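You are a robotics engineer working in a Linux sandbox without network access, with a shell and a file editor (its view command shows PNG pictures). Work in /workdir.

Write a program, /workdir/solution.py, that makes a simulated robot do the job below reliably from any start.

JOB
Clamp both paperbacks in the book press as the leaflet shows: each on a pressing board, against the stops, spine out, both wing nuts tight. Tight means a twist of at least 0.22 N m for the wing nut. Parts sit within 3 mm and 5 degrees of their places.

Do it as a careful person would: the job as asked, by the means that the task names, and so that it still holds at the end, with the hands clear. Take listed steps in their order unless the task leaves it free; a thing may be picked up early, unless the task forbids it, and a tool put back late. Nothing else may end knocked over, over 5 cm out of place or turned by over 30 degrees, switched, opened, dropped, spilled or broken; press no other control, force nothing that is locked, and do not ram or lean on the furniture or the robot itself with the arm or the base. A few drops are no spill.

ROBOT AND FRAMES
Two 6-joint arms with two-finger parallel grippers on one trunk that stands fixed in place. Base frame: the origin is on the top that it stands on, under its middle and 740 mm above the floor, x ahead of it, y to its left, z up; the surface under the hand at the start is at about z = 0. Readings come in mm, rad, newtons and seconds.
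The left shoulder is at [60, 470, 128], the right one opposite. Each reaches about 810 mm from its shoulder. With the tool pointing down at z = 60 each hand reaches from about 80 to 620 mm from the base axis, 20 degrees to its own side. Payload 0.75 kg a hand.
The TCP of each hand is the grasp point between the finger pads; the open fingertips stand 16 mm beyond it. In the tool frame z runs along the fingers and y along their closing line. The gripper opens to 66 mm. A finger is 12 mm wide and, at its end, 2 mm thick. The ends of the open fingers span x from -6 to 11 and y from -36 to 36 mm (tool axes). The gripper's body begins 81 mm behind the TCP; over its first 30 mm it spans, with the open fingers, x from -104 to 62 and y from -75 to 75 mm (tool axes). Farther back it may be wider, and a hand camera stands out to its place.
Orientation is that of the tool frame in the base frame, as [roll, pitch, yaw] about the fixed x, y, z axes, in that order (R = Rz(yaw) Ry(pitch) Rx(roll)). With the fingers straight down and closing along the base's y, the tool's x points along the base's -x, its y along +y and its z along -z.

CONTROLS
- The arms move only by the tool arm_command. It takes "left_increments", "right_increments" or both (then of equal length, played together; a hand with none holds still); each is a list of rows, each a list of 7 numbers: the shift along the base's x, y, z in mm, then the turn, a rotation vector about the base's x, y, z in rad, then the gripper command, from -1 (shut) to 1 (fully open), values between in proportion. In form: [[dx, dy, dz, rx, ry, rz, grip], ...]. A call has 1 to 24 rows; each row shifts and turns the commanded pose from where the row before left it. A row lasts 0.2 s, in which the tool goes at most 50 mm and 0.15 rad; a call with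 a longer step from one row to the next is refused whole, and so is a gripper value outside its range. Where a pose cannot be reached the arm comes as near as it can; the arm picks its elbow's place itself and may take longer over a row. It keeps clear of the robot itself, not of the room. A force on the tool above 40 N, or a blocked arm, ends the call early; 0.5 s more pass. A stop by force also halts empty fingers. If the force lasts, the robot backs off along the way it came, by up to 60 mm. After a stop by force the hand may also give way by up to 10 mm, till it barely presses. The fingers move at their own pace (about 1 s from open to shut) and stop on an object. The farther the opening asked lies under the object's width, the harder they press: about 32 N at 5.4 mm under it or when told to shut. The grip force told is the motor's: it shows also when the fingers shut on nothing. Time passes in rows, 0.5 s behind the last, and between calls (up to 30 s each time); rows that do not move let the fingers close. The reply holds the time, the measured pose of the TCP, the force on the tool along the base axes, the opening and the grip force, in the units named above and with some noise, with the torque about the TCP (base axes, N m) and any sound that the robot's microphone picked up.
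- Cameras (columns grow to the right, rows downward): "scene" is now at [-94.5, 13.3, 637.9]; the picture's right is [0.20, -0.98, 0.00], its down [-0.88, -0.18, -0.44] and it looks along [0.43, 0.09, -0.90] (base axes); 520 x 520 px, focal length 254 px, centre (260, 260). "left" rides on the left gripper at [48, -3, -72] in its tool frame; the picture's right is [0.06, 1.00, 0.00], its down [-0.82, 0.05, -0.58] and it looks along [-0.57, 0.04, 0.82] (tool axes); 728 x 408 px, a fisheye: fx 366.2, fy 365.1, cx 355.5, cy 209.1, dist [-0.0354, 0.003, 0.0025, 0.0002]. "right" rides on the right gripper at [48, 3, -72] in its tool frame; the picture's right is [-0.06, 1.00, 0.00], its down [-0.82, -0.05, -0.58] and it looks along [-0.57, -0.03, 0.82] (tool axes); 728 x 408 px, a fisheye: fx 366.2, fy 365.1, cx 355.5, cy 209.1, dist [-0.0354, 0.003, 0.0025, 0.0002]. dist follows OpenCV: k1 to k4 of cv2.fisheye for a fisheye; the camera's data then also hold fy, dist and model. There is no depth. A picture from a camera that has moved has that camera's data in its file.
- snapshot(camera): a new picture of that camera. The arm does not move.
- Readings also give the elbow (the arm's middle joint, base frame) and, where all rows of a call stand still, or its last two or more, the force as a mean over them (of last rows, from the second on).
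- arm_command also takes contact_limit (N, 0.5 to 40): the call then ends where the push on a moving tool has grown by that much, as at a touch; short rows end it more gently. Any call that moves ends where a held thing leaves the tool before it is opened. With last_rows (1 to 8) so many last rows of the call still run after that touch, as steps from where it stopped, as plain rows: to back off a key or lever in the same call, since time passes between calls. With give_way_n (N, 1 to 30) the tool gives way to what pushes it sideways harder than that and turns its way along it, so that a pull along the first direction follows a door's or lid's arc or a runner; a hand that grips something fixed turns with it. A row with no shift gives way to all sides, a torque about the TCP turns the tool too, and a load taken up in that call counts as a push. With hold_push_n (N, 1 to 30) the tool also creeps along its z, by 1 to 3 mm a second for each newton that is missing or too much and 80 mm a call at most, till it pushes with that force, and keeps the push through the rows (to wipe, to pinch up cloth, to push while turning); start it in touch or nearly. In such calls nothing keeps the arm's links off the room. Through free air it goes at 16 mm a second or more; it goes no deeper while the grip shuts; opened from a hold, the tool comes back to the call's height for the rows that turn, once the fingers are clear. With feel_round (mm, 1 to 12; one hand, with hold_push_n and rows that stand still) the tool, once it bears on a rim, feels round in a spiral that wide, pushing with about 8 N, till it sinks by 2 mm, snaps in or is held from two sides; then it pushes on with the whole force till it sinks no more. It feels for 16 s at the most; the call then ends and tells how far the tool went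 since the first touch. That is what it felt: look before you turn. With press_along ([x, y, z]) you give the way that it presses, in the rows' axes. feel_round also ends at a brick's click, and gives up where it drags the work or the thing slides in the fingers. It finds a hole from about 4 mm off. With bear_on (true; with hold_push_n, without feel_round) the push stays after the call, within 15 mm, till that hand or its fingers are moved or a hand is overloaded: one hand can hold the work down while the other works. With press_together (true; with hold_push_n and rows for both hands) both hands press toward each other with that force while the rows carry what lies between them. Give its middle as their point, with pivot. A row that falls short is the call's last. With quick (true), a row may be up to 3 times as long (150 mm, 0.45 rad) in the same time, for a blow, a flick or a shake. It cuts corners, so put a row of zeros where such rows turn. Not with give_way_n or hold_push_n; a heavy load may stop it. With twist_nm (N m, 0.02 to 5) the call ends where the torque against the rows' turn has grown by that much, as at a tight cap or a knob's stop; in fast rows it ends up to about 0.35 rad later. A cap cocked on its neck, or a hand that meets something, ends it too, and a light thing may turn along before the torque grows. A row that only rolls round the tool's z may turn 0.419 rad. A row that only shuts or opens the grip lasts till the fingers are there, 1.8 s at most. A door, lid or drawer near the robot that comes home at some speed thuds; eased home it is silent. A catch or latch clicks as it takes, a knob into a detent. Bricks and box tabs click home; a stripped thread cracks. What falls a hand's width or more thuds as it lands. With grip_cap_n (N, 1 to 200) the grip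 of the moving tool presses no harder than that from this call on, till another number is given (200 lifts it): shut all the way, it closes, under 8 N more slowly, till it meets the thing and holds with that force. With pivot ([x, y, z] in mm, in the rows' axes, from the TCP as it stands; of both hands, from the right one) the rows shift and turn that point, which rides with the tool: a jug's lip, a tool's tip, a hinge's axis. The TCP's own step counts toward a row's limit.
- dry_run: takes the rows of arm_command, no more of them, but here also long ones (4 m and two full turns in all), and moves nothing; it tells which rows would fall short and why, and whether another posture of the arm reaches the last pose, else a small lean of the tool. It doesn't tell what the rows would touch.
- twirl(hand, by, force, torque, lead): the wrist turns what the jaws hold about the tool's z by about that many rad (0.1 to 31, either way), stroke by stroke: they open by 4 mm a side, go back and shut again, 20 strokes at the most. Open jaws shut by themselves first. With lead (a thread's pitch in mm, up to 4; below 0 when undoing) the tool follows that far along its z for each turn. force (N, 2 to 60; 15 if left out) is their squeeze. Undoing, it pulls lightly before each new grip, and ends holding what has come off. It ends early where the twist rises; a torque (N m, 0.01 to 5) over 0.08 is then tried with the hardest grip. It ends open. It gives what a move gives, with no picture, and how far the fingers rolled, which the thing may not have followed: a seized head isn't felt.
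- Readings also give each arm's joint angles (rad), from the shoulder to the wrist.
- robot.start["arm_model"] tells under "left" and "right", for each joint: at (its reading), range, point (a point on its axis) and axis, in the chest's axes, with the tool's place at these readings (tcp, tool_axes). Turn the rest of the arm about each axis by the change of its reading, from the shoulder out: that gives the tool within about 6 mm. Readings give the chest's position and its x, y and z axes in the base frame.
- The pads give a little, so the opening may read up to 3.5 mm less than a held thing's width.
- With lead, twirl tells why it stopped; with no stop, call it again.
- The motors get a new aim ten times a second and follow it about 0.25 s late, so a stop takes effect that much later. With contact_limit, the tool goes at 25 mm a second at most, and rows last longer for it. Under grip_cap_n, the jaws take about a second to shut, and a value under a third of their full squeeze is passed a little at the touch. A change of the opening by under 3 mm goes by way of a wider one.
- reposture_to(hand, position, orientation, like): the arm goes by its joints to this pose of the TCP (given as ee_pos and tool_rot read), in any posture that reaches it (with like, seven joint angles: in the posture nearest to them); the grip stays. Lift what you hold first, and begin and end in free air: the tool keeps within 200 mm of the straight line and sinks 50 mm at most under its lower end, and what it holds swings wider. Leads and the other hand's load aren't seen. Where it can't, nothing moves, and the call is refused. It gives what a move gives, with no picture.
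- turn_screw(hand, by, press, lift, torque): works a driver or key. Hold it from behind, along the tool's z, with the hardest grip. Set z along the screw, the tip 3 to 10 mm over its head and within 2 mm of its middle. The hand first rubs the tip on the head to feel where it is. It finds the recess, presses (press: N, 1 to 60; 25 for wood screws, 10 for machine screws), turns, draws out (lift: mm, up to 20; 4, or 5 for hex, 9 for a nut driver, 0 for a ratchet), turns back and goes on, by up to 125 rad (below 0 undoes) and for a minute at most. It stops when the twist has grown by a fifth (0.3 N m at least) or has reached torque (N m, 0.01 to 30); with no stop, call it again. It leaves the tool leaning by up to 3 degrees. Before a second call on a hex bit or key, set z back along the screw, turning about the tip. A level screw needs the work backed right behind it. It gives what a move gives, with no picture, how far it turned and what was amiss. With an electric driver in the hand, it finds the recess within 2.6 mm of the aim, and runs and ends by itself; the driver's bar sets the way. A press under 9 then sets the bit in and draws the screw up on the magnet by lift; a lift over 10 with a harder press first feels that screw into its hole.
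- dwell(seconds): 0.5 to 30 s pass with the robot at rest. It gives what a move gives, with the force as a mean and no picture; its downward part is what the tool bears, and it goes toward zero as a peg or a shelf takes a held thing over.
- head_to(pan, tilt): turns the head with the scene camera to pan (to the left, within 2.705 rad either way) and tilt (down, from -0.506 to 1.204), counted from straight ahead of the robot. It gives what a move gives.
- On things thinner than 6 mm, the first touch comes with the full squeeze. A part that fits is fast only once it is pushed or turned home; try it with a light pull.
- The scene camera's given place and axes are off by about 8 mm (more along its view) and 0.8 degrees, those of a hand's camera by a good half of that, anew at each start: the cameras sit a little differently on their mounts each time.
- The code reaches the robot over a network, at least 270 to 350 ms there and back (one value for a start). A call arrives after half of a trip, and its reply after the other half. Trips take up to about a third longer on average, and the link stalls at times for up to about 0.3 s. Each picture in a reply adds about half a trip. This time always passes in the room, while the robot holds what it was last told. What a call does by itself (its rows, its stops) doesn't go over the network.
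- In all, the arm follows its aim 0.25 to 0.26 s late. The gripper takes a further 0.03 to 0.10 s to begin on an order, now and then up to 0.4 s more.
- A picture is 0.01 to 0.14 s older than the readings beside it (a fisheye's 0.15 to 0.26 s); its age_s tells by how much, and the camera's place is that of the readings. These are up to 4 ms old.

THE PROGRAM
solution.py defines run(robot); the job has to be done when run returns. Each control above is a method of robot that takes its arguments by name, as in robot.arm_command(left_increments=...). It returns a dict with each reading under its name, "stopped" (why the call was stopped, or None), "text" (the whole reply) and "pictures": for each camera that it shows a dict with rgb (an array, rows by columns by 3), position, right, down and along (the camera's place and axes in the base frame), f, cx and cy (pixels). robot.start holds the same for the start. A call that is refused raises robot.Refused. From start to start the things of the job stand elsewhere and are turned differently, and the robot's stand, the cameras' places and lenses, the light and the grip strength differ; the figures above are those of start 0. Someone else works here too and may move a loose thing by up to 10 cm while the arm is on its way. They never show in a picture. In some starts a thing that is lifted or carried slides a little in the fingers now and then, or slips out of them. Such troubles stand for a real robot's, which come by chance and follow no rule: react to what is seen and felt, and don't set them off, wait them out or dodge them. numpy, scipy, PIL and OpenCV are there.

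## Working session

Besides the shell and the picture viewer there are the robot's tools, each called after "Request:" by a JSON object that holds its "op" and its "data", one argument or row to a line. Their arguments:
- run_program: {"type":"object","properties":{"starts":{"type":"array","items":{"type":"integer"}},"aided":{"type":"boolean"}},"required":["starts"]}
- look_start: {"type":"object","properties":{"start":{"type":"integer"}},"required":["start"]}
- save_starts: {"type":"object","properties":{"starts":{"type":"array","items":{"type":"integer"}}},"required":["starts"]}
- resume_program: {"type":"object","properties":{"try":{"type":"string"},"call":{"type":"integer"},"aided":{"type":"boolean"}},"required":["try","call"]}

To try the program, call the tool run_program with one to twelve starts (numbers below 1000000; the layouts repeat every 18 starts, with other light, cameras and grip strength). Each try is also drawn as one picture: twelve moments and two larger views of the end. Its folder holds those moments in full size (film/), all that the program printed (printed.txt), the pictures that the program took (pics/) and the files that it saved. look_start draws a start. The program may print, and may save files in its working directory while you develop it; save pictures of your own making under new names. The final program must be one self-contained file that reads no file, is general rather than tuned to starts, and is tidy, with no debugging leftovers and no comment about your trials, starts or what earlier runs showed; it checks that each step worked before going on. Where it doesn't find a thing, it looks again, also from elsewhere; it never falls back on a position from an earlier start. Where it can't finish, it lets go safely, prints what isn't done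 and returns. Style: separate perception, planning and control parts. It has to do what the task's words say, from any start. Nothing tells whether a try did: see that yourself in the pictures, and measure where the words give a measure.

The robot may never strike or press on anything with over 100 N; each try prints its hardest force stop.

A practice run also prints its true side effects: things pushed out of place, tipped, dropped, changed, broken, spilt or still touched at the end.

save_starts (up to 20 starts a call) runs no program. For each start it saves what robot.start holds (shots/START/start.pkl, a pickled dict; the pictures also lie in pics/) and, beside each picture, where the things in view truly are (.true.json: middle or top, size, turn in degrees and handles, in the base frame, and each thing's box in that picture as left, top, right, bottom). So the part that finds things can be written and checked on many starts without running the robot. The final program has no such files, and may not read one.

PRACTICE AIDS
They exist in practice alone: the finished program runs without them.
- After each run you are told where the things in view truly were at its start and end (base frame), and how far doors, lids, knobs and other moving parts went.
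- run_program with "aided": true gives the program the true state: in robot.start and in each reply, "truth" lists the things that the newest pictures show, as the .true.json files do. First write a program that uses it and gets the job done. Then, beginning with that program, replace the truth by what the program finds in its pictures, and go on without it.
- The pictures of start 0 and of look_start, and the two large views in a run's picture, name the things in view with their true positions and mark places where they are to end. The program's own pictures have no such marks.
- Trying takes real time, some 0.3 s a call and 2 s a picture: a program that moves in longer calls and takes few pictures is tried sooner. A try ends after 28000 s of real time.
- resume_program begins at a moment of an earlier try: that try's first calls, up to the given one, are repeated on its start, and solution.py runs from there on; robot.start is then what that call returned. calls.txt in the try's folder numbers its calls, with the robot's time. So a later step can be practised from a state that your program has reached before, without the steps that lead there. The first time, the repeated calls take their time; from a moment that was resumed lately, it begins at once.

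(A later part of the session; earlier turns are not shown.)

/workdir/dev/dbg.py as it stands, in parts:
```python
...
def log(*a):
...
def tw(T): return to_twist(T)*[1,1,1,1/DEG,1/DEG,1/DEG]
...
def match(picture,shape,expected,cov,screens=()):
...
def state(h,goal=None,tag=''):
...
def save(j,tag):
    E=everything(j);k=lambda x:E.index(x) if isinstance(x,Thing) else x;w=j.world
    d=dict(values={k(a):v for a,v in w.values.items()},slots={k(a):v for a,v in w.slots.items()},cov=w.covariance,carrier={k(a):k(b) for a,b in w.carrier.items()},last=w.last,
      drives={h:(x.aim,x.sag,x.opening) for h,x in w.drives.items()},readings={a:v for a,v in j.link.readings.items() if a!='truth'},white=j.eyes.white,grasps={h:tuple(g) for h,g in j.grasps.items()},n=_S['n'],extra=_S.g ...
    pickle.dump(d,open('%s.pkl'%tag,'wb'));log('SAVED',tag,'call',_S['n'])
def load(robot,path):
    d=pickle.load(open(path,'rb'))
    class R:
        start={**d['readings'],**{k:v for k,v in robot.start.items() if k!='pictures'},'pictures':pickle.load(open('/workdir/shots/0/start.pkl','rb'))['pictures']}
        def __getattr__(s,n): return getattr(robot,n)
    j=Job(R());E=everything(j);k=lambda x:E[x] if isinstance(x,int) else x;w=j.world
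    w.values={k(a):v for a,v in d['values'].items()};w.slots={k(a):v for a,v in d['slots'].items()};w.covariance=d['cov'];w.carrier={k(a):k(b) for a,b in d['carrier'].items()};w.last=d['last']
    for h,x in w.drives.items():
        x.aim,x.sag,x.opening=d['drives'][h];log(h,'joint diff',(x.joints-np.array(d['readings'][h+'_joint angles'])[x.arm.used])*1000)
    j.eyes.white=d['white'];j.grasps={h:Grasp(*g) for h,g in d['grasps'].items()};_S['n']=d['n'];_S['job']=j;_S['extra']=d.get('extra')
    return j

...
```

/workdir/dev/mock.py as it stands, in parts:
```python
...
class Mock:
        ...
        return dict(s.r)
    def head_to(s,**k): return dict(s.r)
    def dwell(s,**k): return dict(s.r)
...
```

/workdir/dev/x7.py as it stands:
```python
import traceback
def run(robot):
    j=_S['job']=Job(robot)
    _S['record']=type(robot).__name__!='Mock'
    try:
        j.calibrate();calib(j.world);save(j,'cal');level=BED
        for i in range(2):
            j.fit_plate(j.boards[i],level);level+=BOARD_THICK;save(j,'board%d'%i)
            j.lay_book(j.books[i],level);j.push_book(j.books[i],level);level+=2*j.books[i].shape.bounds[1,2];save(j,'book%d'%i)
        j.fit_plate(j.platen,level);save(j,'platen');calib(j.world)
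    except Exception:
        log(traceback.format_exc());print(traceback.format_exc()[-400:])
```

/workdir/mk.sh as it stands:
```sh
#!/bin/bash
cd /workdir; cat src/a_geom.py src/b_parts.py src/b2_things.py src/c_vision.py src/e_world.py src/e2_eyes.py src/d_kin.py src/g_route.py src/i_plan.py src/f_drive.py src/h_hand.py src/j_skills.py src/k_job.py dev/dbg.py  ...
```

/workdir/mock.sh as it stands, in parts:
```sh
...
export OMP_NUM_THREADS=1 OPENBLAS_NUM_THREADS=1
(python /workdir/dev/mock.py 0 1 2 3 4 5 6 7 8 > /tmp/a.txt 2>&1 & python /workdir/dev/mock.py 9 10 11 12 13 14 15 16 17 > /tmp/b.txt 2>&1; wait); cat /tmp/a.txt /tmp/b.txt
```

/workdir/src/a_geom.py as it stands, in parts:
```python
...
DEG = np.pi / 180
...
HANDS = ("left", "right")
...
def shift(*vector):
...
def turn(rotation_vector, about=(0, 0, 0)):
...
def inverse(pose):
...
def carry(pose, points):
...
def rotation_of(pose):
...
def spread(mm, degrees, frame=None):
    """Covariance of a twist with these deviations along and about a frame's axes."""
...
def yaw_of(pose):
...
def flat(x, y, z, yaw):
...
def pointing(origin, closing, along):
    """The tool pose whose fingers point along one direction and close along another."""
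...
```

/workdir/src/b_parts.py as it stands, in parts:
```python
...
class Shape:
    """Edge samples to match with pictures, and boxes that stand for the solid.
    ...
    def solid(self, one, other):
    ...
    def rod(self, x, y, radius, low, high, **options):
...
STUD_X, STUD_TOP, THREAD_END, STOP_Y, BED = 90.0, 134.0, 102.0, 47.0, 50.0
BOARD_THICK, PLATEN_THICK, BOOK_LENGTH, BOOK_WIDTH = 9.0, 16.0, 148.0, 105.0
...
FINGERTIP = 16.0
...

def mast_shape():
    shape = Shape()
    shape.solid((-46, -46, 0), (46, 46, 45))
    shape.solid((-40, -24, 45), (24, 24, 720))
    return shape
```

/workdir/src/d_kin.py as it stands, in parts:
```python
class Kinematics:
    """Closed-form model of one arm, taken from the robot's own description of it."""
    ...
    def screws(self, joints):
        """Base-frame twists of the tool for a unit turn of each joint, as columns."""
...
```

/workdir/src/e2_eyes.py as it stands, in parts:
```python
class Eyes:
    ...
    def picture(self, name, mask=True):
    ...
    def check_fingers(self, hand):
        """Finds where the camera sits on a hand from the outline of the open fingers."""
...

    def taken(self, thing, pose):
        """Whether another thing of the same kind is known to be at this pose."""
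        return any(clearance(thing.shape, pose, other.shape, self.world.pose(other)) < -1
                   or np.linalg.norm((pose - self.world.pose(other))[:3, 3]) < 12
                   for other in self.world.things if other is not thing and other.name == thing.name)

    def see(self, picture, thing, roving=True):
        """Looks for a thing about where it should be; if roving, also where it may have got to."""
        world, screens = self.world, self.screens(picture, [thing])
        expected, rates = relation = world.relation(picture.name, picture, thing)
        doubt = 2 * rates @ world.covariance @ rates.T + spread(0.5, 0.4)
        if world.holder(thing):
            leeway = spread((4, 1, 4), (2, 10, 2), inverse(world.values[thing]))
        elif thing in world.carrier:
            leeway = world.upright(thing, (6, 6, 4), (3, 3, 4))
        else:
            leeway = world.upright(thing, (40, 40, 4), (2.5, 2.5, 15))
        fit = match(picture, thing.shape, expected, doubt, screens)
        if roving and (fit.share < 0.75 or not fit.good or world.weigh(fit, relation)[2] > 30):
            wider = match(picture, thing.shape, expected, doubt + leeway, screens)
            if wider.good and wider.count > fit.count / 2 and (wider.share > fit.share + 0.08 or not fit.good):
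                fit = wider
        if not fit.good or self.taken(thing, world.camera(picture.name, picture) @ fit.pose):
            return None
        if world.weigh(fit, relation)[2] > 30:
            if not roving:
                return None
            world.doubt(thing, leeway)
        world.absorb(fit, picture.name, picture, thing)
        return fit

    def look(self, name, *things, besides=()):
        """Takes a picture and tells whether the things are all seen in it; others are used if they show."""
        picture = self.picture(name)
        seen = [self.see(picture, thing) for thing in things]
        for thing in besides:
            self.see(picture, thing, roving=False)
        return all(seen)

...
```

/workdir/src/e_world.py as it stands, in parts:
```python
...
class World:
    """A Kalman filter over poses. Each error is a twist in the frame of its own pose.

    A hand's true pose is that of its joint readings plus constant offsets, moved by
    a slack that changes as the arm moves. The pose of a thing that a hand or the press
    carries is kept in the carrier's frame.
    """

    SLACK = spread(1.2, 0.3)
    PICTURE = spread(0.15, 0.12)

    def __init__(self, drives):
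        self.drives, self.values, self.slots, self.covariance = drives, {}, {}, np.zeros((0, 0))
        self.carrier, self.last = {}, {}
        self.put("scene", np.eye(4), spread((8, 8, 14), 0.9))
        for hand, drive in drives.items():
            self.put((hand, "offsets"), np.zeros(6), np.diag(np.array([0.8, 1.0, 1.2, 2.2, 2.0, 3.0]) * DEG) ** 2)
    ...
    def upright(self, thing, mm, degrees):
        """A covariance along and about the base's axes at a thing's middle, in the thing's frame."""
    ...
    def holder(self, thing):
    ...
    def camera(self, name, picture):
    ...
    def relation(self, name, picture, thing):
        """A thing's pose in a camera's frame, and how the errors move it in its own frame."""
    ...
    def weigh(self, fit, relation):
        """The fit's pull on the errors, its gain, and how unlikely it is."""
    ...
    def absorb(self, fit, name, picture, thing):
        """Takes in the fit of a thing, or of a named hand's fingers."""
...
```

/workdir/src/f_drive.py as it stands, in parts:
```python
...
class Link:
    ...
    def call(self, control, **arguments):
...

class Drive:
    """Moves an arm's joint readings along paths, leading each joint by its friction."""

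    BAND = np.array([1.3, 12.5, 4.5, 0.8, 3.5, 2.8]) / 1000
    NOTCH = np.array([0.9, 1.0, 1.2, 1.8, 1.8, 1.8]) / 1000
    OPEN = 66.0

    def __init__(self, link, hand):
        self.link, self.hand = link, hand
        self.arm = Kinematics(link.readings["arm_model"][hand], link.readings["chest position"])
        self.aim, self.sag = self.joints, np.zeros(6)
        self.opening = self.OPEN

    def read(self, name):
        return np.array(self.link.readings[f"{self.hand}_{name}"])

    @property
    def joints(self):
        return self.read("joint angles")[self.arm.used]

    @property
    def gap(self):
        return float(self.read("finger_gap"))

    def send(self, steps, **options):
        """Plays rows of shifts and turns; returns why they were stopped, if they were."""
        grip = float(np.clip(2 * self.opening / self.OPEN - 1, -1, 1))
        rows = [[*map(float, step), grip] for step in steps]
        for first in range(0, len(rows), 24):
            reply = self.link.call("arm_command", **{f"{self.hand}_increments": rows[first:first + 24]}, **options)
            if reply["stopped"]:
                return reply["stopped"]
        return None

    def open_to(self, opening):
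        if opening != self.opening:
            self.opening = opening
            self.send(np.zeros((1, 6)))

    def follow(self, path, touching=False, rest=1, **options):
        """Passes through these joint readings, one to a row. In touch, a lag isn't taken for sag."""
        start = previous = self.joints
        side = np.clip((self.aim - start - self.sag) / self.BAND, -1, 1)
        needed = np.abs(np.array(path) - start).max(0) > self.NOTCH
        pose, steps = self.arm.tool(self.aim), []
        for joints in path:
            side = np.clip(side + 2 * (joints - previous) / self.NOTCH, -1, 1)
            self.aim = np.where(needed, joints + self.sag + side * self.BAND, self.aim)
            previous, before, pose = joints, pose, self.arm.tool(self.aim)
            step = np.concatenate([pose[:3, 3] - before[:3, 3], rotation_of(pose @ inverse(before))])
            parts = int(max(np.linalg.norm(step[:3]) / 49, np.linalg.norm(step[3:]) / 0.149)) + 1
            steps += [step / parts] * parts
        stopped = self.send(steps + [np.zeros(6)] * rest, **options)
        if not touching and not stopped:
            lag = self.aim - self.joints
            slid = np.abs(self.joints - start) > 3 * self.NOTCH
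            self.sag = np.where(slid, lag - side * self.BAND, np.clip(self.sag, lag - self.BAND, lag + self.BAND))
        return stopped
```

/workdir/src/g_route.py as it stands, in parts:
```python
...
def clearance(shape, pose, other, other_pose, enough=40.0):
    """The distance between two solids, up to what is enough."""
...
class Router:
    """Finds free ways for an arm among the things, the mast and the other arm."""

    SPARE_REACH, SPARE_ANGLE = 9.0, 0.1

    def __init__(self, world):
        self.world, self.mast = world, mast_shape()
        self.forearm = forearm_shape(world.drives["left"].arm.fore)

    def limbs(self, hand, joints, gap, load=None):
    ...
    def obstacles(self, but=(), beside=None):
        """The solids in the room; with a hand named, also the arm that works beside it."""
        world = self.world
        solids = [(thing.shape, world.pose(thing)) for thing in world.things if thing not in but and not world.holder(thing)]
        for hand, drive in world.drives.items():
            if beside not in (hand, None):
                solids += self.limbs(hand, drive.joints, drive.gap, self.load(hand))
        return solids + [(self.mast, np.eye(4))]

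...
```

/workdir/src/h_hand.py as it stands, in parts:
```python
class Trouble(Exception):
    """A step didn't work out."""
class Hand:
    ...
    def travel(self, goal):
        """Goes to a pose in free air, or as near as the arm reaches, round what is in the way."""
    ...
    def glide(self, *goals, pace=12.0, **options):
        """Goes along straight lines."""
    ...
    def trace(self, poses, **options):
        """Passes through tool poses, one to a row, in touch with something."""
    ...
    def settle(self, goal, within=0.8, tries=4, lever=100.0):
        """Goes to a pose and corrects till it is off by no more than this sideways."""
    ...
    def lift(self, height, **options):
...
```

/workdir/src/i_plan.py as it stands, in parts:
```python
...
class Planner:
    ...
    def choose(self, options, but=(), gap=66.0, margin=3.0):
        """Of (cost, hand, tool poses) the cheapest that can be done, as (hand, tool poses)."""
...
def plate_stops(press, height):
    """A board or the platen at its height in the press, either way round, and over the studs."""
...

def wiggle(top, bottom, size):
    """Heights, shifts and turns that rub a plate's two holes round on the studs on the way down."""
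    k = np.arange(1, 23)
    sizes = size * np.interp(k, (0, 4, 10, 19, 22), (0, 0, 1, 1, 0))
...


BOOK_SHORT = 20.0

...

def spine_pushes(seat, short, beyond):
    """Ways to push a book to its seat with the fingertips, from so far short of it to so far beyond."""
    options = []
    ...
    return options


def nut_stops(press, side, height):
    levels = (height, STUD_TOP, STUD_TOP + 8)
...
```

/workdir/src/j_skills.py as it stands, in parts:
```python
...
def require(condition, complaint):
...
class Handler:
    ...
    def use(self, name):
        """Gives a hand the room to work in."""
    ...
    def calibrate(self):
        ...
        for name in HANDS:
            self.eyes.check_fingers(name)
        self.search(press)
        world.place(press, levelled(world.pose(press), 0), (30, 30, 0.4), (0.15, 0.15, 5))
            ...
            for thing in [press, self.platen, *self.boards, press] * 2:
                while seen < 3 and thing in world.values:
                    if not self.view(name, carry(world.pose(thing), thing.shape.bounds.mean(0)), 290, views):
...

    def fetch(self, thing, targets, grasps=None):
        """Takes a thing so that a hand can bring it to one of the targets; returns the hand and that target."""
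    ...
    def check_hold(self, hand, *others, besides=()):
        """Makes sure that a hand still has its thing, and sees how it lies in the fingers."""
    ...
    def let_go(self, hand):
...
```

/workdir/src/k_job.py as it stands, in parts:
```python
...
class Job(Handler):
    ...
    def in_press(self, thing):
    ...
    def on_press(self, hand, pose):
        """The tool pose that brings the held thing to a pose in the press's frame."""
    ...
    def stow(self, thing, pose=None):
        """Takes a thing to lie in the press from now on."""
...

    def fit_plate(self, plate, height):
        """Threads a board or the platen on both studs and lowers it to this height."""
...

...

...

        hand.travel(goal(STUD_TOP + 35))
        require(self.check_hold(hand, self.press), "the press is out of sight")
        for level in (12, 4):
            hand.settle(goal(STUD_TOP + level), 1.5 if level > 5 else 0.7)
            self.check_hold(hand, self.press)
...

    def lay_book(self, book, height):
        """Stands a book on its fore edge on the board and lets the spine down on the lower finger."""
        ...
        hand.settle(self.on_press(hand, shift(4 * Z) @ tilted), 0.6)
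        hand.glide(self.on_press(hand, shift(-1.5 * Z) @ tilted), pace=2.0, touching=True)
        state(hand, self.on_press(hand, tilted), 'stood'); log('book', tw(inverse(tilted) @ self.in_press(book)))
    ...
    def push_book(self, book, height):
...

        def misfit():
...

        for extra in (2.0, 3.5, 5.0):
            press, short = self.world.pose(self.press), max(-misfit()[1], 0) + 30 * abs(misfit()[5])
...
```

```bash
cd /workdir; grep -v " see " runs/014_start10/log.txt | cut -c1-200
```

```text
[  1] time_s: 1.1
left_ee_pos: [349.9, 53.2, 236.1]
left_tool_rot: [3.128, -0.014, 3.14]
left_contact_force: [2.4, -3.5, 7.7]
left_torque: [0.17, 0.09, 0.01]
left_finger_gap: 66.1
left_grasp_force: 0.1
left_joint angles: [0.962, 0.667, 0.0, 0.532, 0.003, 1.963, 0.96]
left_elbow: [192.7, 278.7, 326.2]
right_ee_pos: [333.5, -252.8, 265.0]
right_tool_rot: [-3.135, -0.005, 3.142]
right_contact_force: [-1.0, -0.9, -1.8]
right_torque: [0.02, 0.05, 0.05]
right_finger_gap: 66.0
right_grasp_force: 0.1
right_joint angles: [0.672, -0.021, 0.0, 1.473, -0.002, 1.698, 0.67]
right_elbow: [101.2, -438.7, 429.9]
chest position: [-0.1, 0.1, 128.1]
chest axes: [[1.0, 0.0, 0.0], [0.0, 1.0, 0.0], [0.0, 0.0, 1.0]]
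head
[  1] lag [ 0. -4. -1.  0. -1.  0.]
[  2] time_s: 2.1
left_ee_pos: [349.9, 53.2, 235.6]
left_tool_rot: [3.126, -0.016, 3.14]
left_contact_force: [3.7, -3.9, 6.4]
left_torque: [0.14, 0.09, 0.03]
left_finger_gap: 66.1
left_grasp_force: 0.0
left_joint angles: [0.962, 0.668, 0.0, 0.532, 0.003, 1.963, 0.96]
left_elbow: [192.7, 278.7, 326.2]
right_ee_pos: [333.5, -252.8, 264.9]
right_tool_rot: [-3.135, -0.005, 3.142]
right_contact_force: [0.2, -1.1, 4.3]
right_torque: [-0.01, -0.01, -0.02]
right_finger_gap: 66.0
right_grasp_force: 0.1
right_joint angles: [0.672, -0.021, 0.0, 1.473, -0.002, 1.698, 0.67]
right_elbow: [101.2, -438.7, 429.9]
chest position: [-0.1, 0.1, 128.1]
chest axes: [[1.0, 0.0, 0.0], [0.0, 1.0, 0.0], [0.0, 0.0, 1.0]]
hea
[  2] lag [0. 0. 0. 0. 0. 0.]
[ 28] left q [0.5 0.7 0.8 0.8 1.7 0.9] sag [ -0. -24.   5.   5.  -4.  -5.] err [-7.   2.5  1.  -0.4 -0.  -0.4]
[ 29] left q [ 0.8 -0.7  2.1  0.   1.7  2.9] sag [-8. -6. -2.  1.  2. -9.] err [-1.2  2.6 -0.6  0.1  1.   0.3]
[ 31] left q [ 1.1 -0.4  1.8 -0.2  1.3 -0.7] sag [  2. -11.  -9.  -3.  -3.   4.] err [ 3.8 -0.9  4.2  0.7  0.8  0.3]
[ 32] left q [ 1.3  0.4  0.8 -0.3  1.7 -2.1] sag [  0. -16. -13.   1.   3.  -4.] err [-0.7  1.4  3.3  0.2  0.1 -0.2]
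[ 34] left q [ 0.8  0.   1.4 -0.5  1.6  0.9] sag [ -1. -27.   4.  -3.   1.   2.] err [-1.6 -3.6 -0.8  0.3  0.1  0.3]
[ 36] left q [ 1.2 -0.5  1.8 -0.2  1.8 -1.7] sag [ 0. -7. -2.  0. -2. -5.] err [ 0.7 -4.6 -2.4 -0.6  0.3 -0.7]
[ 37] left q [-0.2 -0.3  2.   0.7  1.1 -2.3] sag [ -4. -14.  -3.   9.  -1.   1.] err [ 1.2 -2.1  2.8  0.7  0.1  0.5]
[ 38] left q [-0.1 -0.4  2.1  0.5  1.1 -1.6] sag [  3. -16.   2.   3.  -3.   3.] err [ 0.1  2.4 -1.3 -0.3 -0.2 -0.3]
[ 39] left q [ 0.9 -0.6  1.9  0.1  1.8 -2.9] sag [ -2. -10. -10.   1.   1.  -3.] err [-2.2  0.6  2.5 -0.1 -0.2 -0. ]
[ 42] left q [-0.  -0.6  2.4  0.6  1.4  1.8] sag [-10.   3.  -3.   6.   1. -11.] err [ 2.2  1.1 -2.6  0.7 -0.1  0.6]
[ 44] left q [ 0.7  0.1  1.6 -0.3  1.7 -1.8] sag [ -1. -15.  -3.  -0.  -7.  -4.] err [ 0.2  0.4  6.6  1.4 -0.7  0.2]
[ 46] left q [ 0.6 -0.2  2.1  0.6  1.3  2.6] sag [ -5.  -6.  -0.  10.  -6. -11.] err [ 0.   0.9 -2.   0.6  0.2  0.3]
[ 47] left q [ 1.  -0.3  2.  -0.5  1.5  2.2] sag [  4.  -7. -10.  -6.  -0.   6.] err [ 0.8  2.7  3.7 -0.9  0.5  0.7]
[ 48] left q [0.8 0.3 1.3 0.3 2.  1.3] sag [ -2. -13.  -9.   2.  -2.  -1.] err [-0.5 -1.   2.1 -0.6 -0.3 -0.4]
[ 51] right q [ 0.9  0.3  1.2  0.4  1.8 -2.8] sag [  3.  -8. -21.   5.   8.   5.] err [ 2.3  6.   5.5 -0.1 -0.1  0.4]
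[ 52] right q [ 0.9  0.2  1.2 -0.6  1.9 -2.1] sag [ -0. -26.  -3.  -4.  -3.  -3.] err [-2.1 -5.1 -0.5 -0.2 -0.7  0.1]
[ 53] right q [ 1.3  0.6  1.1 -0.7  1.7  0.1] sag [  3. -18.  -7.  -5.   0.   6.] err [ 0.9 -2.7 -0.8 -0.1 -0.2 -0.3]
[ 55] right q [ 0.3  0.1  1.8 -0.4  2.   0.9] sag [ -0. -14.  -1.  -6.   1.   3.] err [ 0.1 -0.1 -2.3 -0.5 -0.3  0.2]
[ 57] right q [ 0.6  0.   1.6 -0.5  2.  -2.7] sag [  4. -14. -13.  -3.   7.  -2.] err [ 0.4  0.5  3.7 -0.3 -0.3  0.3]
[ 60] right q [ 0.6 -0.3  1.9 -0.2  1.8  2.9] sag [ 5. -7. -8. -3.  1.  4.] err [-1.6  0.3 -2.7 -0.1  0.3 -0.2]
[ 62] right q [ 0.8 -0.4  2.1 -0.4  1.6 -1.4] sag [  8. -10.  -2.  -0.   1.   7.] err [ 1.3 -1.5 -1.2  0.2  0.1  0.1]
[ 63] right q [ 0.8 -0.2  1.9 -0.4  0.9 -2.7] sag [  5. -11.  -7.  -4.  -5.   7.] err [-4.1 -1.4  1.2  0.1 -0.8 -0.1]
[ 64] right q [ 0.6  0.1  1.3  0.6  1.8 -2.7] sag [  2. -14. -15.   8.   3.   4.] err [ 2.5  2.6  3.2 -0.6  0.2  0.6]
[ 65] right q [ 0.3 -0.1  2.1 -0.6  1.1 -2.3] sag [  3. -18.  -1.  -8.   8.   9.] err [ 2.7 -4.1 -1.6  1.  -0.1  0.4]
[ 67] right q [ 0.9 -0.1  2.  -0.6  1.2  2.4] sag [  8. -12. -11.  -4.   3.   7.] err [-3.9 -2.4  1.2  0.3 -0.5  0.1]
[ 69] right q [ 0.  -0.1  2.1  0.8  0.9 -2.3] sag [ -0. -18. -10.   2.   9.   6.] err [-0.4  0.7  2.8 -0.3  0.1 -0.3]
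[ 71] right q [0.6 0.5 1.1 0.2 1.7 2.9] sag [  6. -10. -23.  -1.  10.   5.] err [-2.6  1.5 -0.3  0.2 -0.1  0.5]
[ 73] right q [ 1.4 -0.5  2.4 -0.6  0.7 -1. ] sag [  9. -10.  -8.   1.   8.   7.] err [ 1.9 -6.2 -2.3  0.7  0.2  0.3]
```

```bash
cd /workdir; python - <<'E'
def sub(path,*pairs):
    s=open(path).read()
    for a,b in zip(pairs[::2],pairs[1::2]):
        assert s.count(a)==1,(path,a,s.count(a));s=s.replace(a,b)
    open(path,'w').write(s)
def between(path,a,b,new):
    s=open(path).read();i=s.index(a);j=s.index(b,i) if b else len(s);open(path,'w').write(s[:i]+new+s[j:])
open('dev/ed.py','w').write('''def sub(path,*pairs):
    s=open(path).read()
    for a,b in zip(pairs[::2],pairs[1::2]):
        assert s.count(a)==1,(path,a,s.count(a));s=s.replace(a,b)
    open(path,'w').write(s)
def between(path,a,b,new):
    s=open(path).read();i=s.index(a);j=s.index(b,i) if b else len(s);open(path,'w').write(s[:i]+new+s[j:])
''')
between('src/f_drive.py','class Drive:',None,'''class Drive:
    """Moves an arm's joint readings along paths, leading each joint by its friction and its load."""

    BAND = np.array([1.3, 12.5, 4.5, 0.8, 3.5, 2.8]) / 1000
    NOTCH = np.array([0.9, 1.0, 1.2, 1.8, 1.8, 1.8]) / 1000
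    STIFFNESS = np.array([400, 380, 400, 150, 150, 60]) * 1000.0
    OPEN = 66.0

    def __init__(self, link, hand):
        self.link, self.hand = link, hand
        self.arm = Kinematics(link.readings["arm_model"][hand], link.readings["chest position"])
        self.aim, self.sag, self.lead = self.joints, np.zeros(6), np.zeros(6)
        self.opening = self.OPEN

    def read(self, name):
        return np.array(self.link.readings[f"{self.hand}_{name}"])

    @property
    def joints(self):
        return self.read("joint angles")[self.arm.used]

    @property
    def gap(self):
        return float(self.read("finger_gap"))

    def anchor(self):
        """Makes the commanded pose a known one."""
        self.aim = self.joints
        pose = self.arm.tool(self.aim)
        self.link.call("reposture_to", hand=self.hand, position=pose[:3, 3].tolist(), like=self.read("joint angles").tolist(),
                       orientation=Rotation.from_matrix(pose[:3, :3]).as_euler("xyz").tolist())

    def send(self, steps, **options):
        """Plays rows of shifts and turns; returns why they were stopped, if they were."""
        grip = float(np.clip(2 * self.opening / self.OPEN - 1, -1, 1))
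        rows = [[*map(float, step), grip] for step in steps]
        for first in range(0, len(rows), 24):
            reply = self.link.call("arm_command", **{f"{self.hand}_increments": rows[first:first + 24]}, **options)
            if reply["stopped"]:
                self.aim, self.lead = self.joints, np.zeros(6)
                return reply["stopped"]
        return None

    def open_to(self, opening):
        if opening != self.opening:
            self.opening = opening
            self.send(np.zeros((1, 6)))

    def follow(self, path, touching=False, push=(0, 0, 0), rest=1, **options):
        """Passes through these joint readings, one to a row, while a push of the tool (N) builds up.

        In touch with something, a lag isn't taken for sag.
        """
        start = previous = self.joints
        pose, steps, plain = self.arm.tool(self.aim), [], self.aim - self.lead
        side = np.clip((plain - start - self.sag) / self.BAND, -1, 1)
        needed = np.abs(np.array(path) - start).max(0) > self.NOTCH
        lead = np.r_[push, np.cross(pose[:3, 3], push)] @ self.arm.screws(start) / self.STIFFNESS
        for joints, fresh in zip(path, np.minimum(np.arange(1, len(path) + 1) / min(len(path), 4), 1)):
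            side = np.clip(side + 2 * (joints - previous) / self.NOTCH, -1, 1)
            self.aim = np.where(needed, joints + self.sag + side * self.BAND, plain) + fresh * lead + (1 - fresh) * self.lead
            previous, before, pose = joints, pose, self.arm.tool(self.aim)
            step = np.concatenate([pose[:3, 3] - before[:3, 3], rotation_of(pose @ inverse(before))])
            parts = int(max(np.linalg.norm(step[:3]) / 49, np.linalg.norm(step[3:]) / 0.149)) + 1
            steps += [step / parts] * parts
        self.lead = lead
        stopped = self.send(steps + [np.zeros(6)] * rest, **options)
        if not touching and not stopped:
            lag = self.aim - self.joints
            slid = np.abs(self.joints - start) > 3 * self.NOTCH
            self.sag = np.where(slid, lag - side * self.BAND, np.clip(self.sag, lag - self.BAND, lag + self.BAND))
        return stopped


''')
sub('src/b_parts.py','''def mast_shape():
    shape = Shape()
    shape.solid((-46, -46, 0), (46, 46, 45))
    shape.solid((-40, -24, 45), (24, 24, 720))
    return shape
''','''def body_shape(shoulders):
    """The camera's mast and the feet of the arms, in the base frame."""
    shape = Shape()
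    shape.solid((-46, -46, 0), (46, 46, 45))
    shape.solid((-40, -24, 45), (24, 24, 720))
    for x, y, z in shoulders:
        shape.rod(x, y, 100, 0, z + 20)
    return shape
''')
sub('src/g_route.py','self.world, self.mast = world, mast_shape()','self.world, self.body = world, body_shape([drive.arm.shoulder for drive in world.drives.values()])','(self.mast, np.eye(4))','(self.body, np.eye(4))','the mast and','the robot\'s body and')
sub('src/e_world.py','SLACK = spread(1.2, 0.3)','SLACK = spread(0.9, 0.22)')
between('src/e2_eyes.py','    def taken(','    def look(','''    def taken(self, thing, pose):
        """Whether another thing of the same kind is known to be at this pose."""
        return any(clearance(thing.shape, pose, other.shape, self.world.pose(other)) < -2
                   or np.linalg.norm((pose - self.world.pose(other))[:3, 3]) < 21
                   for other in self.world.things if other is not thing and other.name == thing.name)

    def see(self, picture, thing, roving=True):
        """Looks for a thing about where it should be; if roving, also where it may have got to."""
        world, screens = self.world, self.screens(picture, [thing])
        expected, rates = relation = world.relation(picture.name, picture, thing)
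        doubt = 2 * rates @ world.covariance @ rates.T + spread(0.5, 0.4)
        if world.holder(thing):
            leeway = spread((4, 1, 4), (2, 10, 2), inverse(world.values[thing]))
        elif thing in world.carrier:
            leeway = world.upright(thing, (6, 6, 4), (3, 3, 4))
        else:
            leeway = world.upright(thing, (40, 40, 4), (2.5, 2.5, 15))
        fit = match(picture, thing.shape, expected, doubt, screens)
        if roving and (fit.share < 0.75 or not fit.good):
            wider = match(picture, thing.shape, expected, doubt + leeway, screens)
            if wider.good and wider.support > max(fit.support + 12, 10):
                fit = wider
        if not fit.good or self.taken(thing, world.camera(picture.name, picture) @ fit.pose):
            return None
        if world.weigh(fit, relation)[2] > 25:
            if not roving or fit.support < 10:
                return None
            world.doubt(thing, leeway)
        world.absorb(fit, picture.name, picture, thing)
        return fit

''')
sub('src/j_skills.py','''            self.eyes.check_fingers(name)
''','''            self.hands[name].drive.anchor()
            self.eyes.check_fingers(name)
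''','while seen < 3 and','while seen < 4 and')
between('src/i_plan.py','def wiggle(','BOOK_SHORT =','''def wiggle(size):
    """Shifts and turns that rub a plate's two holes round on the studs."""
    k = np.arange(1, 23)
    sizes = size * np.interp(k, (0, 4, 10, 19, 22), (0, 0, 1, 1, 0))
    return np.column_stack([0.8 * sizes * np.cos(1.05 * k), sizes * np.sin(1.05 * k), sizes * np.sin(0.65 * k) / 130])


def guesses():
    """Shifts and turns at which to try a plate on the studs, the likeliest first."""
    steps = sorted(itertools.product((0, -1, 1), repeat=3), key=lambda step: np.abs(step).sum())
    return np.array([steps[0], *steps[:15]]) * (2.4, 2.4, DEG)


''')
between('src/i_plan.py','def spine_pushes(','def nut_stops(','''def spine_pushes(seat, short):
    """Ways to push a book to its seat with the fingertips, from so far short of it."""
    options = []
    for hand, lean in itertools.product(HANDS, np.array([10, 22, 35, 50, 60]) * DEG):
        tool = turn(lean * X) @ pointing(0 * Z, -X, -Z)
        tool = shift(np.array([0, -BOOK_WIDTH / 2, -2]) - carry(tool, (-5.5, 0, FINGERTIP))) @ tool
        options.append((4 * abs(lean - 22 * DEG), hand, [seat @ shift(y * Y) @ tool for y in (-short, 0)]))
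    return options


''')
between('src/k_job.py','    def fit_plate(','    def lay_book(','''    @property
    def stack(self):
        """The press and what lies in it."""
        return [self.press] + [thing for thing, carrier in self.world.carrier.items() if carrier is self.press]

    def hole_levels(self, plate):
        return carry(self.in_press(plate), [-STUD_X * X, STUD_X * X])[:, 2]

    def fit_plate(self, plate, height):
        """Threads a board or the platen on both studs and lowers it to this height."""
        hand, seat = self.fetch(plate, lambda: plate_stops(self.world.pose(self.press), height))
        yaw = np.pi * round(yaw_of(inverse(self.world.pose(self.press)) @ seat) / np.pi)

        def goal(level, x=0.0, y=0.0, twist=0.0):
            return self.on_press(hand, flat(x, y, level, yaw + twist))

        def rub(level, centre, size, force):
            hand.trace([goal(level, *point) for point in centre + wiggle(size)], push=-force * Z)
            self.check_hold(hand, besides=self.stack)
            state(hand, goal(level), 'rub %.0f' % level); log('holes', self.hole_levels(plate), tw(self.in_press(plate)), centre)
            return self.hole_levels(plate).max()

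        self.eyes.look("scene", self.press)
        for aside in (-75, 75):
            if self.planner.choose([(0, hand.name, [goal(STUD_TOP + 25, 0, aside)])], [plate], margin=10.0)[0]:
                hand.travel(goal(STUD_TOP + 25, 0, aside))
                self.check_hold(hand, besides=self.stack)
        hand.travel(goal(STUD_TOP + 14))
        self.check_hold(hand, besides=self.stack)
        for guess in guesses():
            hand.settle(goal(STUD_TOP + 2.5, *guess), 0.6)
            reached = rub(STUD_TOP - 1, guess, 1.4, 7.0)
            if reached < STUD_TOP - 2:
                break
        require(reached < STUD_TOP - 2, f"the {plate.name} doesn't go on the studs")
        stuck = 0
        while reached > height + 2.0:
            require(stuck < 8, f"the {plate.name} sticks on the studs")
            level = max(reached - 30, THREAD_END if reached > THREAD_END - 2 else 0, height)
            if not stuck and reached > level + 3.5:
                hand.glide(goal(level), pace=4.0, touching=True, push=-2 * Z)
                self.check_hold(hand, besides=self.stack)
                state(hand, goal(level), 'lower %.0f' % level); log('holes', self.hole_levels(plate), tw(self.in_press(plate)))
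            else:
                rub(max(reached - 2, height), np.zeros(3), min(1.4 + 0.4 * stuck, 2.8), 7.0 + stuck)
            before, reached = reached, self.hole_levels(plate).max()
            stuck = stuck + 1 if reached > before - 2.5 else 0
        hand.glide(goal(reached), touching=True)
        self.let_go(hand)
        self.stow(plate, flat(0, 0, height, yaw))
        hand.lift(STUD_TOP + 35 - hand.pose[2, 3] + FINGERTIP)
        require(self.eyes.look(hand.name, plate, besides=self.stack[:-1]), f"the {plate.name} is out of sight")
        log('seated', tw(self.in_press(plate)))
        require(np.abs(self.hole_levels(plate) - height).max() < 2.5, f"the {plate.name} doesn't lie flat")

''')
sub('src/k_job.py','''        self.check_hold(hand, self.press)
        self.eyes.look("scene", besides=[book, self.press])
''','''        self.eyes.look("scene", self.press, besides=[book])
        self.check_hold(hand, besides=self.stack)
''','''2.0, 2)
        self.check_hold(hand, self.press)
''','''2.0, 2)
        self.check_hold(hand, besides=self.stack)
''','''0.8)
        self.check_hold(hand, self.press)
''','''0.8)
        self.check_hold(hand, besides=self.stack)
''','''hand.glide(self.on_press(hand, shift(-1.5 * Z) @ tilted), pace=2.0, touching=True)''','''hand.glide(self.on_press(hand, tilted), pace=1.5, touching=True, push=-3 * Z)''')
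between('src/k_job.py','        for extra in (2.0',None,'''        for _ in range(7):
            x, y, _, _, _, yaw = misfit()
            press = self.world.pose(self.press)
            name, tools = self.planner.choose(spine_pushes(press @ seat, 12 - y), [book])
            require(name, f"no hand reaches the spine of the {book.name}")
            hand, tool = self.use(name), inverse(press) @ tools[1]
            hand.drive.open_to(Drive.OPEN)
            hand.travel(press @ shift(0, y - 25, 55) @ tool)
            self.world.doubt(book, self.world.upright(book, (1, 1, 0), (0, 0, 1)))
            require(self.eyes.look(name, book, besides=self.stack[:-1]), f"the {book.name} is out of sight")
            x, y, _, _, _, yaw = misfit()
            log('before push', tw(inverse(seat) @ self.in_press(book)))
            if abs(x) < 2 and y > -1.5 and abs(yaw) < 1.5 * DEG:
                return
            press, touch = self.world.pose(self.press), min(y, 0) - 33 * abs(yaw)
            stop = 0.4 * y if y < -9 and abs(x) > 1 else 1.0
            across = np.clip(-x, -0.45 * (stop - y), 0.45 * (stop - y))
            hand.settle(press @ shift(0, touch - 7, 0) @ tool, 1.2, 3)
            side = (inverse(press) @ hand.pose - tool)[0, 3]
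            hand.glide(press @ shift(side, y, 0) @ tool, press @ shift(side + across, stop, 0) @ tool, pace=2.5, touching=True)
            state(hand, press @ shift(side + across, stop, 0) @ tool, 'pushed')
            hand.glide(shift(-10 * press[:3, 1]) @ hand.pose)
            self.world.values[book] = shift(x + across, min(stop, 0), 0) @ seat
            self.world.doubt(book, self.world.upright(book, (2, 2, 0), (0, 0, 2)))
        raise Trouble(f"the {book.name} doesn't come to its place")


''')
sub('dev/mock.py',"    def head_to(s","    def reposture_to(s,**k): return dict(s.r)\n    def head_to(s")
sub('dev/dbg.py','drives={h:(x.aim,x.sag,x.opening)','drives={h:(x.aim,x.sag,x.opening,x.lead)','x.aim,x.sag,x.opening=d','x.aim,x.sag,x.opening,x.lead=d')
E
./mk.sh dev/x7.py; python dev/mock.py 7 6 | tail -20
```

```text
start 7 calls 194 rows 1402 19s
start 6 calls 237 rows 1652 23s
```

```bash
cd /workdir && ls && ls src dev && wc -l src/*.py dev/*.py solution.py && cat mk.sh
```

```text
__pycache__
dev
mk.sh
mock.sh
pics
runs
shots
solution.py
src
start0
tab.py
dev:
c1.pkl
c1.py
c2.pkl
c2.py
c3.py
c4.py
c5.pkl
c5.py
c6.py
c7.py
col.py
crop.py
dbg.py
ed.py
f1.py
f2.py
k1.py
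k2.py
k3.py
k4.py
k5.py
k6.py
k7.py
kin0.py
l1.py
l2.py
mock.py
mock_extra.py
mont.py
n1.py
n2.py
p1.py
plan_test.py
rd.py
rematch.py
setup.py
v1.py
v2.py
v3.py
v4.py
v5.py
vis0.py
x1.py
x2.py
x3.py
x4.py
x5.py
x6.py
x7.py
x8.py
x9.py
xlib.py

src:
a_geom.py
b2_things.py
b_parts.py
c_vision.py
d_kin.py
e2_eyes.py
e_world.py
f_drive.py
g_route.py
h_hand.py
i_plan.py
j_skills.py
k_job.py
   116 src/a_geom.py
    41 src/b2_things.py
   215 src/b_parts.py
   309 src/c_vision.py
    61 src/d_kin.py
    93 src/e2_eyes.py
   140 src/e_world.py
    90 src/f_drive.py
   114 src/g_route.py
    77 src/h_hand.py
   187 src/i_plan.py
   165 src/j_skills.py
   139 src/k_job.py
    13 dev/c1.py
    33 dev/c2.py
    58 dev/c3.py
    25 dev/c4.py
    46 dev/c5.py
     6 dev/c6.py
    23 dev/c7.py
    23 dev/col.py
    12 dev/crop.py
    79 dev/dbg.py
     7 dev/ed.py
    20 dev/f1.py
    14 dev/f2.py
    16 dev/k1.py
    27 dev/k2.py
     6 dev/k3.py
    17 dev/k4.py
    17 dev/k5.py
    16 dev/k6.py
     9 dev/k7.py
    31 dev/kin0.py
    10 dev/l1.py
     7 dev/l2.py
    46 dev/mock.py
    14 dev/mock_extra.py
    16 dev/mont.py
     9 dev/n1.py
    26 dev/n2.py
    39 dev/p1.py
    47 dev/plan_test.py
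     7 dev/rd.py
    20 dev/rematch.py
    20 dev/setup.py
    23 dev/v1.py
     5 dev/v2.py
    23 dev/v3.py
    12 dev/v4.py
    19 dev/v5.py
   191 dev/vis0.py
    21 dev/x1.py
    48 dev/x2.py
    25 dev/x3.py
    16 dev/x4.py
    26 dev/x5.py
    28 dev/x6.py
    12 dev/x7.py
    37 dev/x8.py
    18 dev/x9.py
    42 dev/xlib.py
  1838 solution.py
  4890 total
#!/bin/bash
cd /workdir; cat src/a_geom.py src/b_parts.py src/b2_things.py src/c_vision.py src/e_world.py src/e2_eyes.py src/d_kin.py src/g_route.py src/i_plan.py src/f_drive.py src/h_hand.py src/j_skills.py src/k_job.py dev/dbg.py "$@" > solution.py; python -m py_compile solution.py
```

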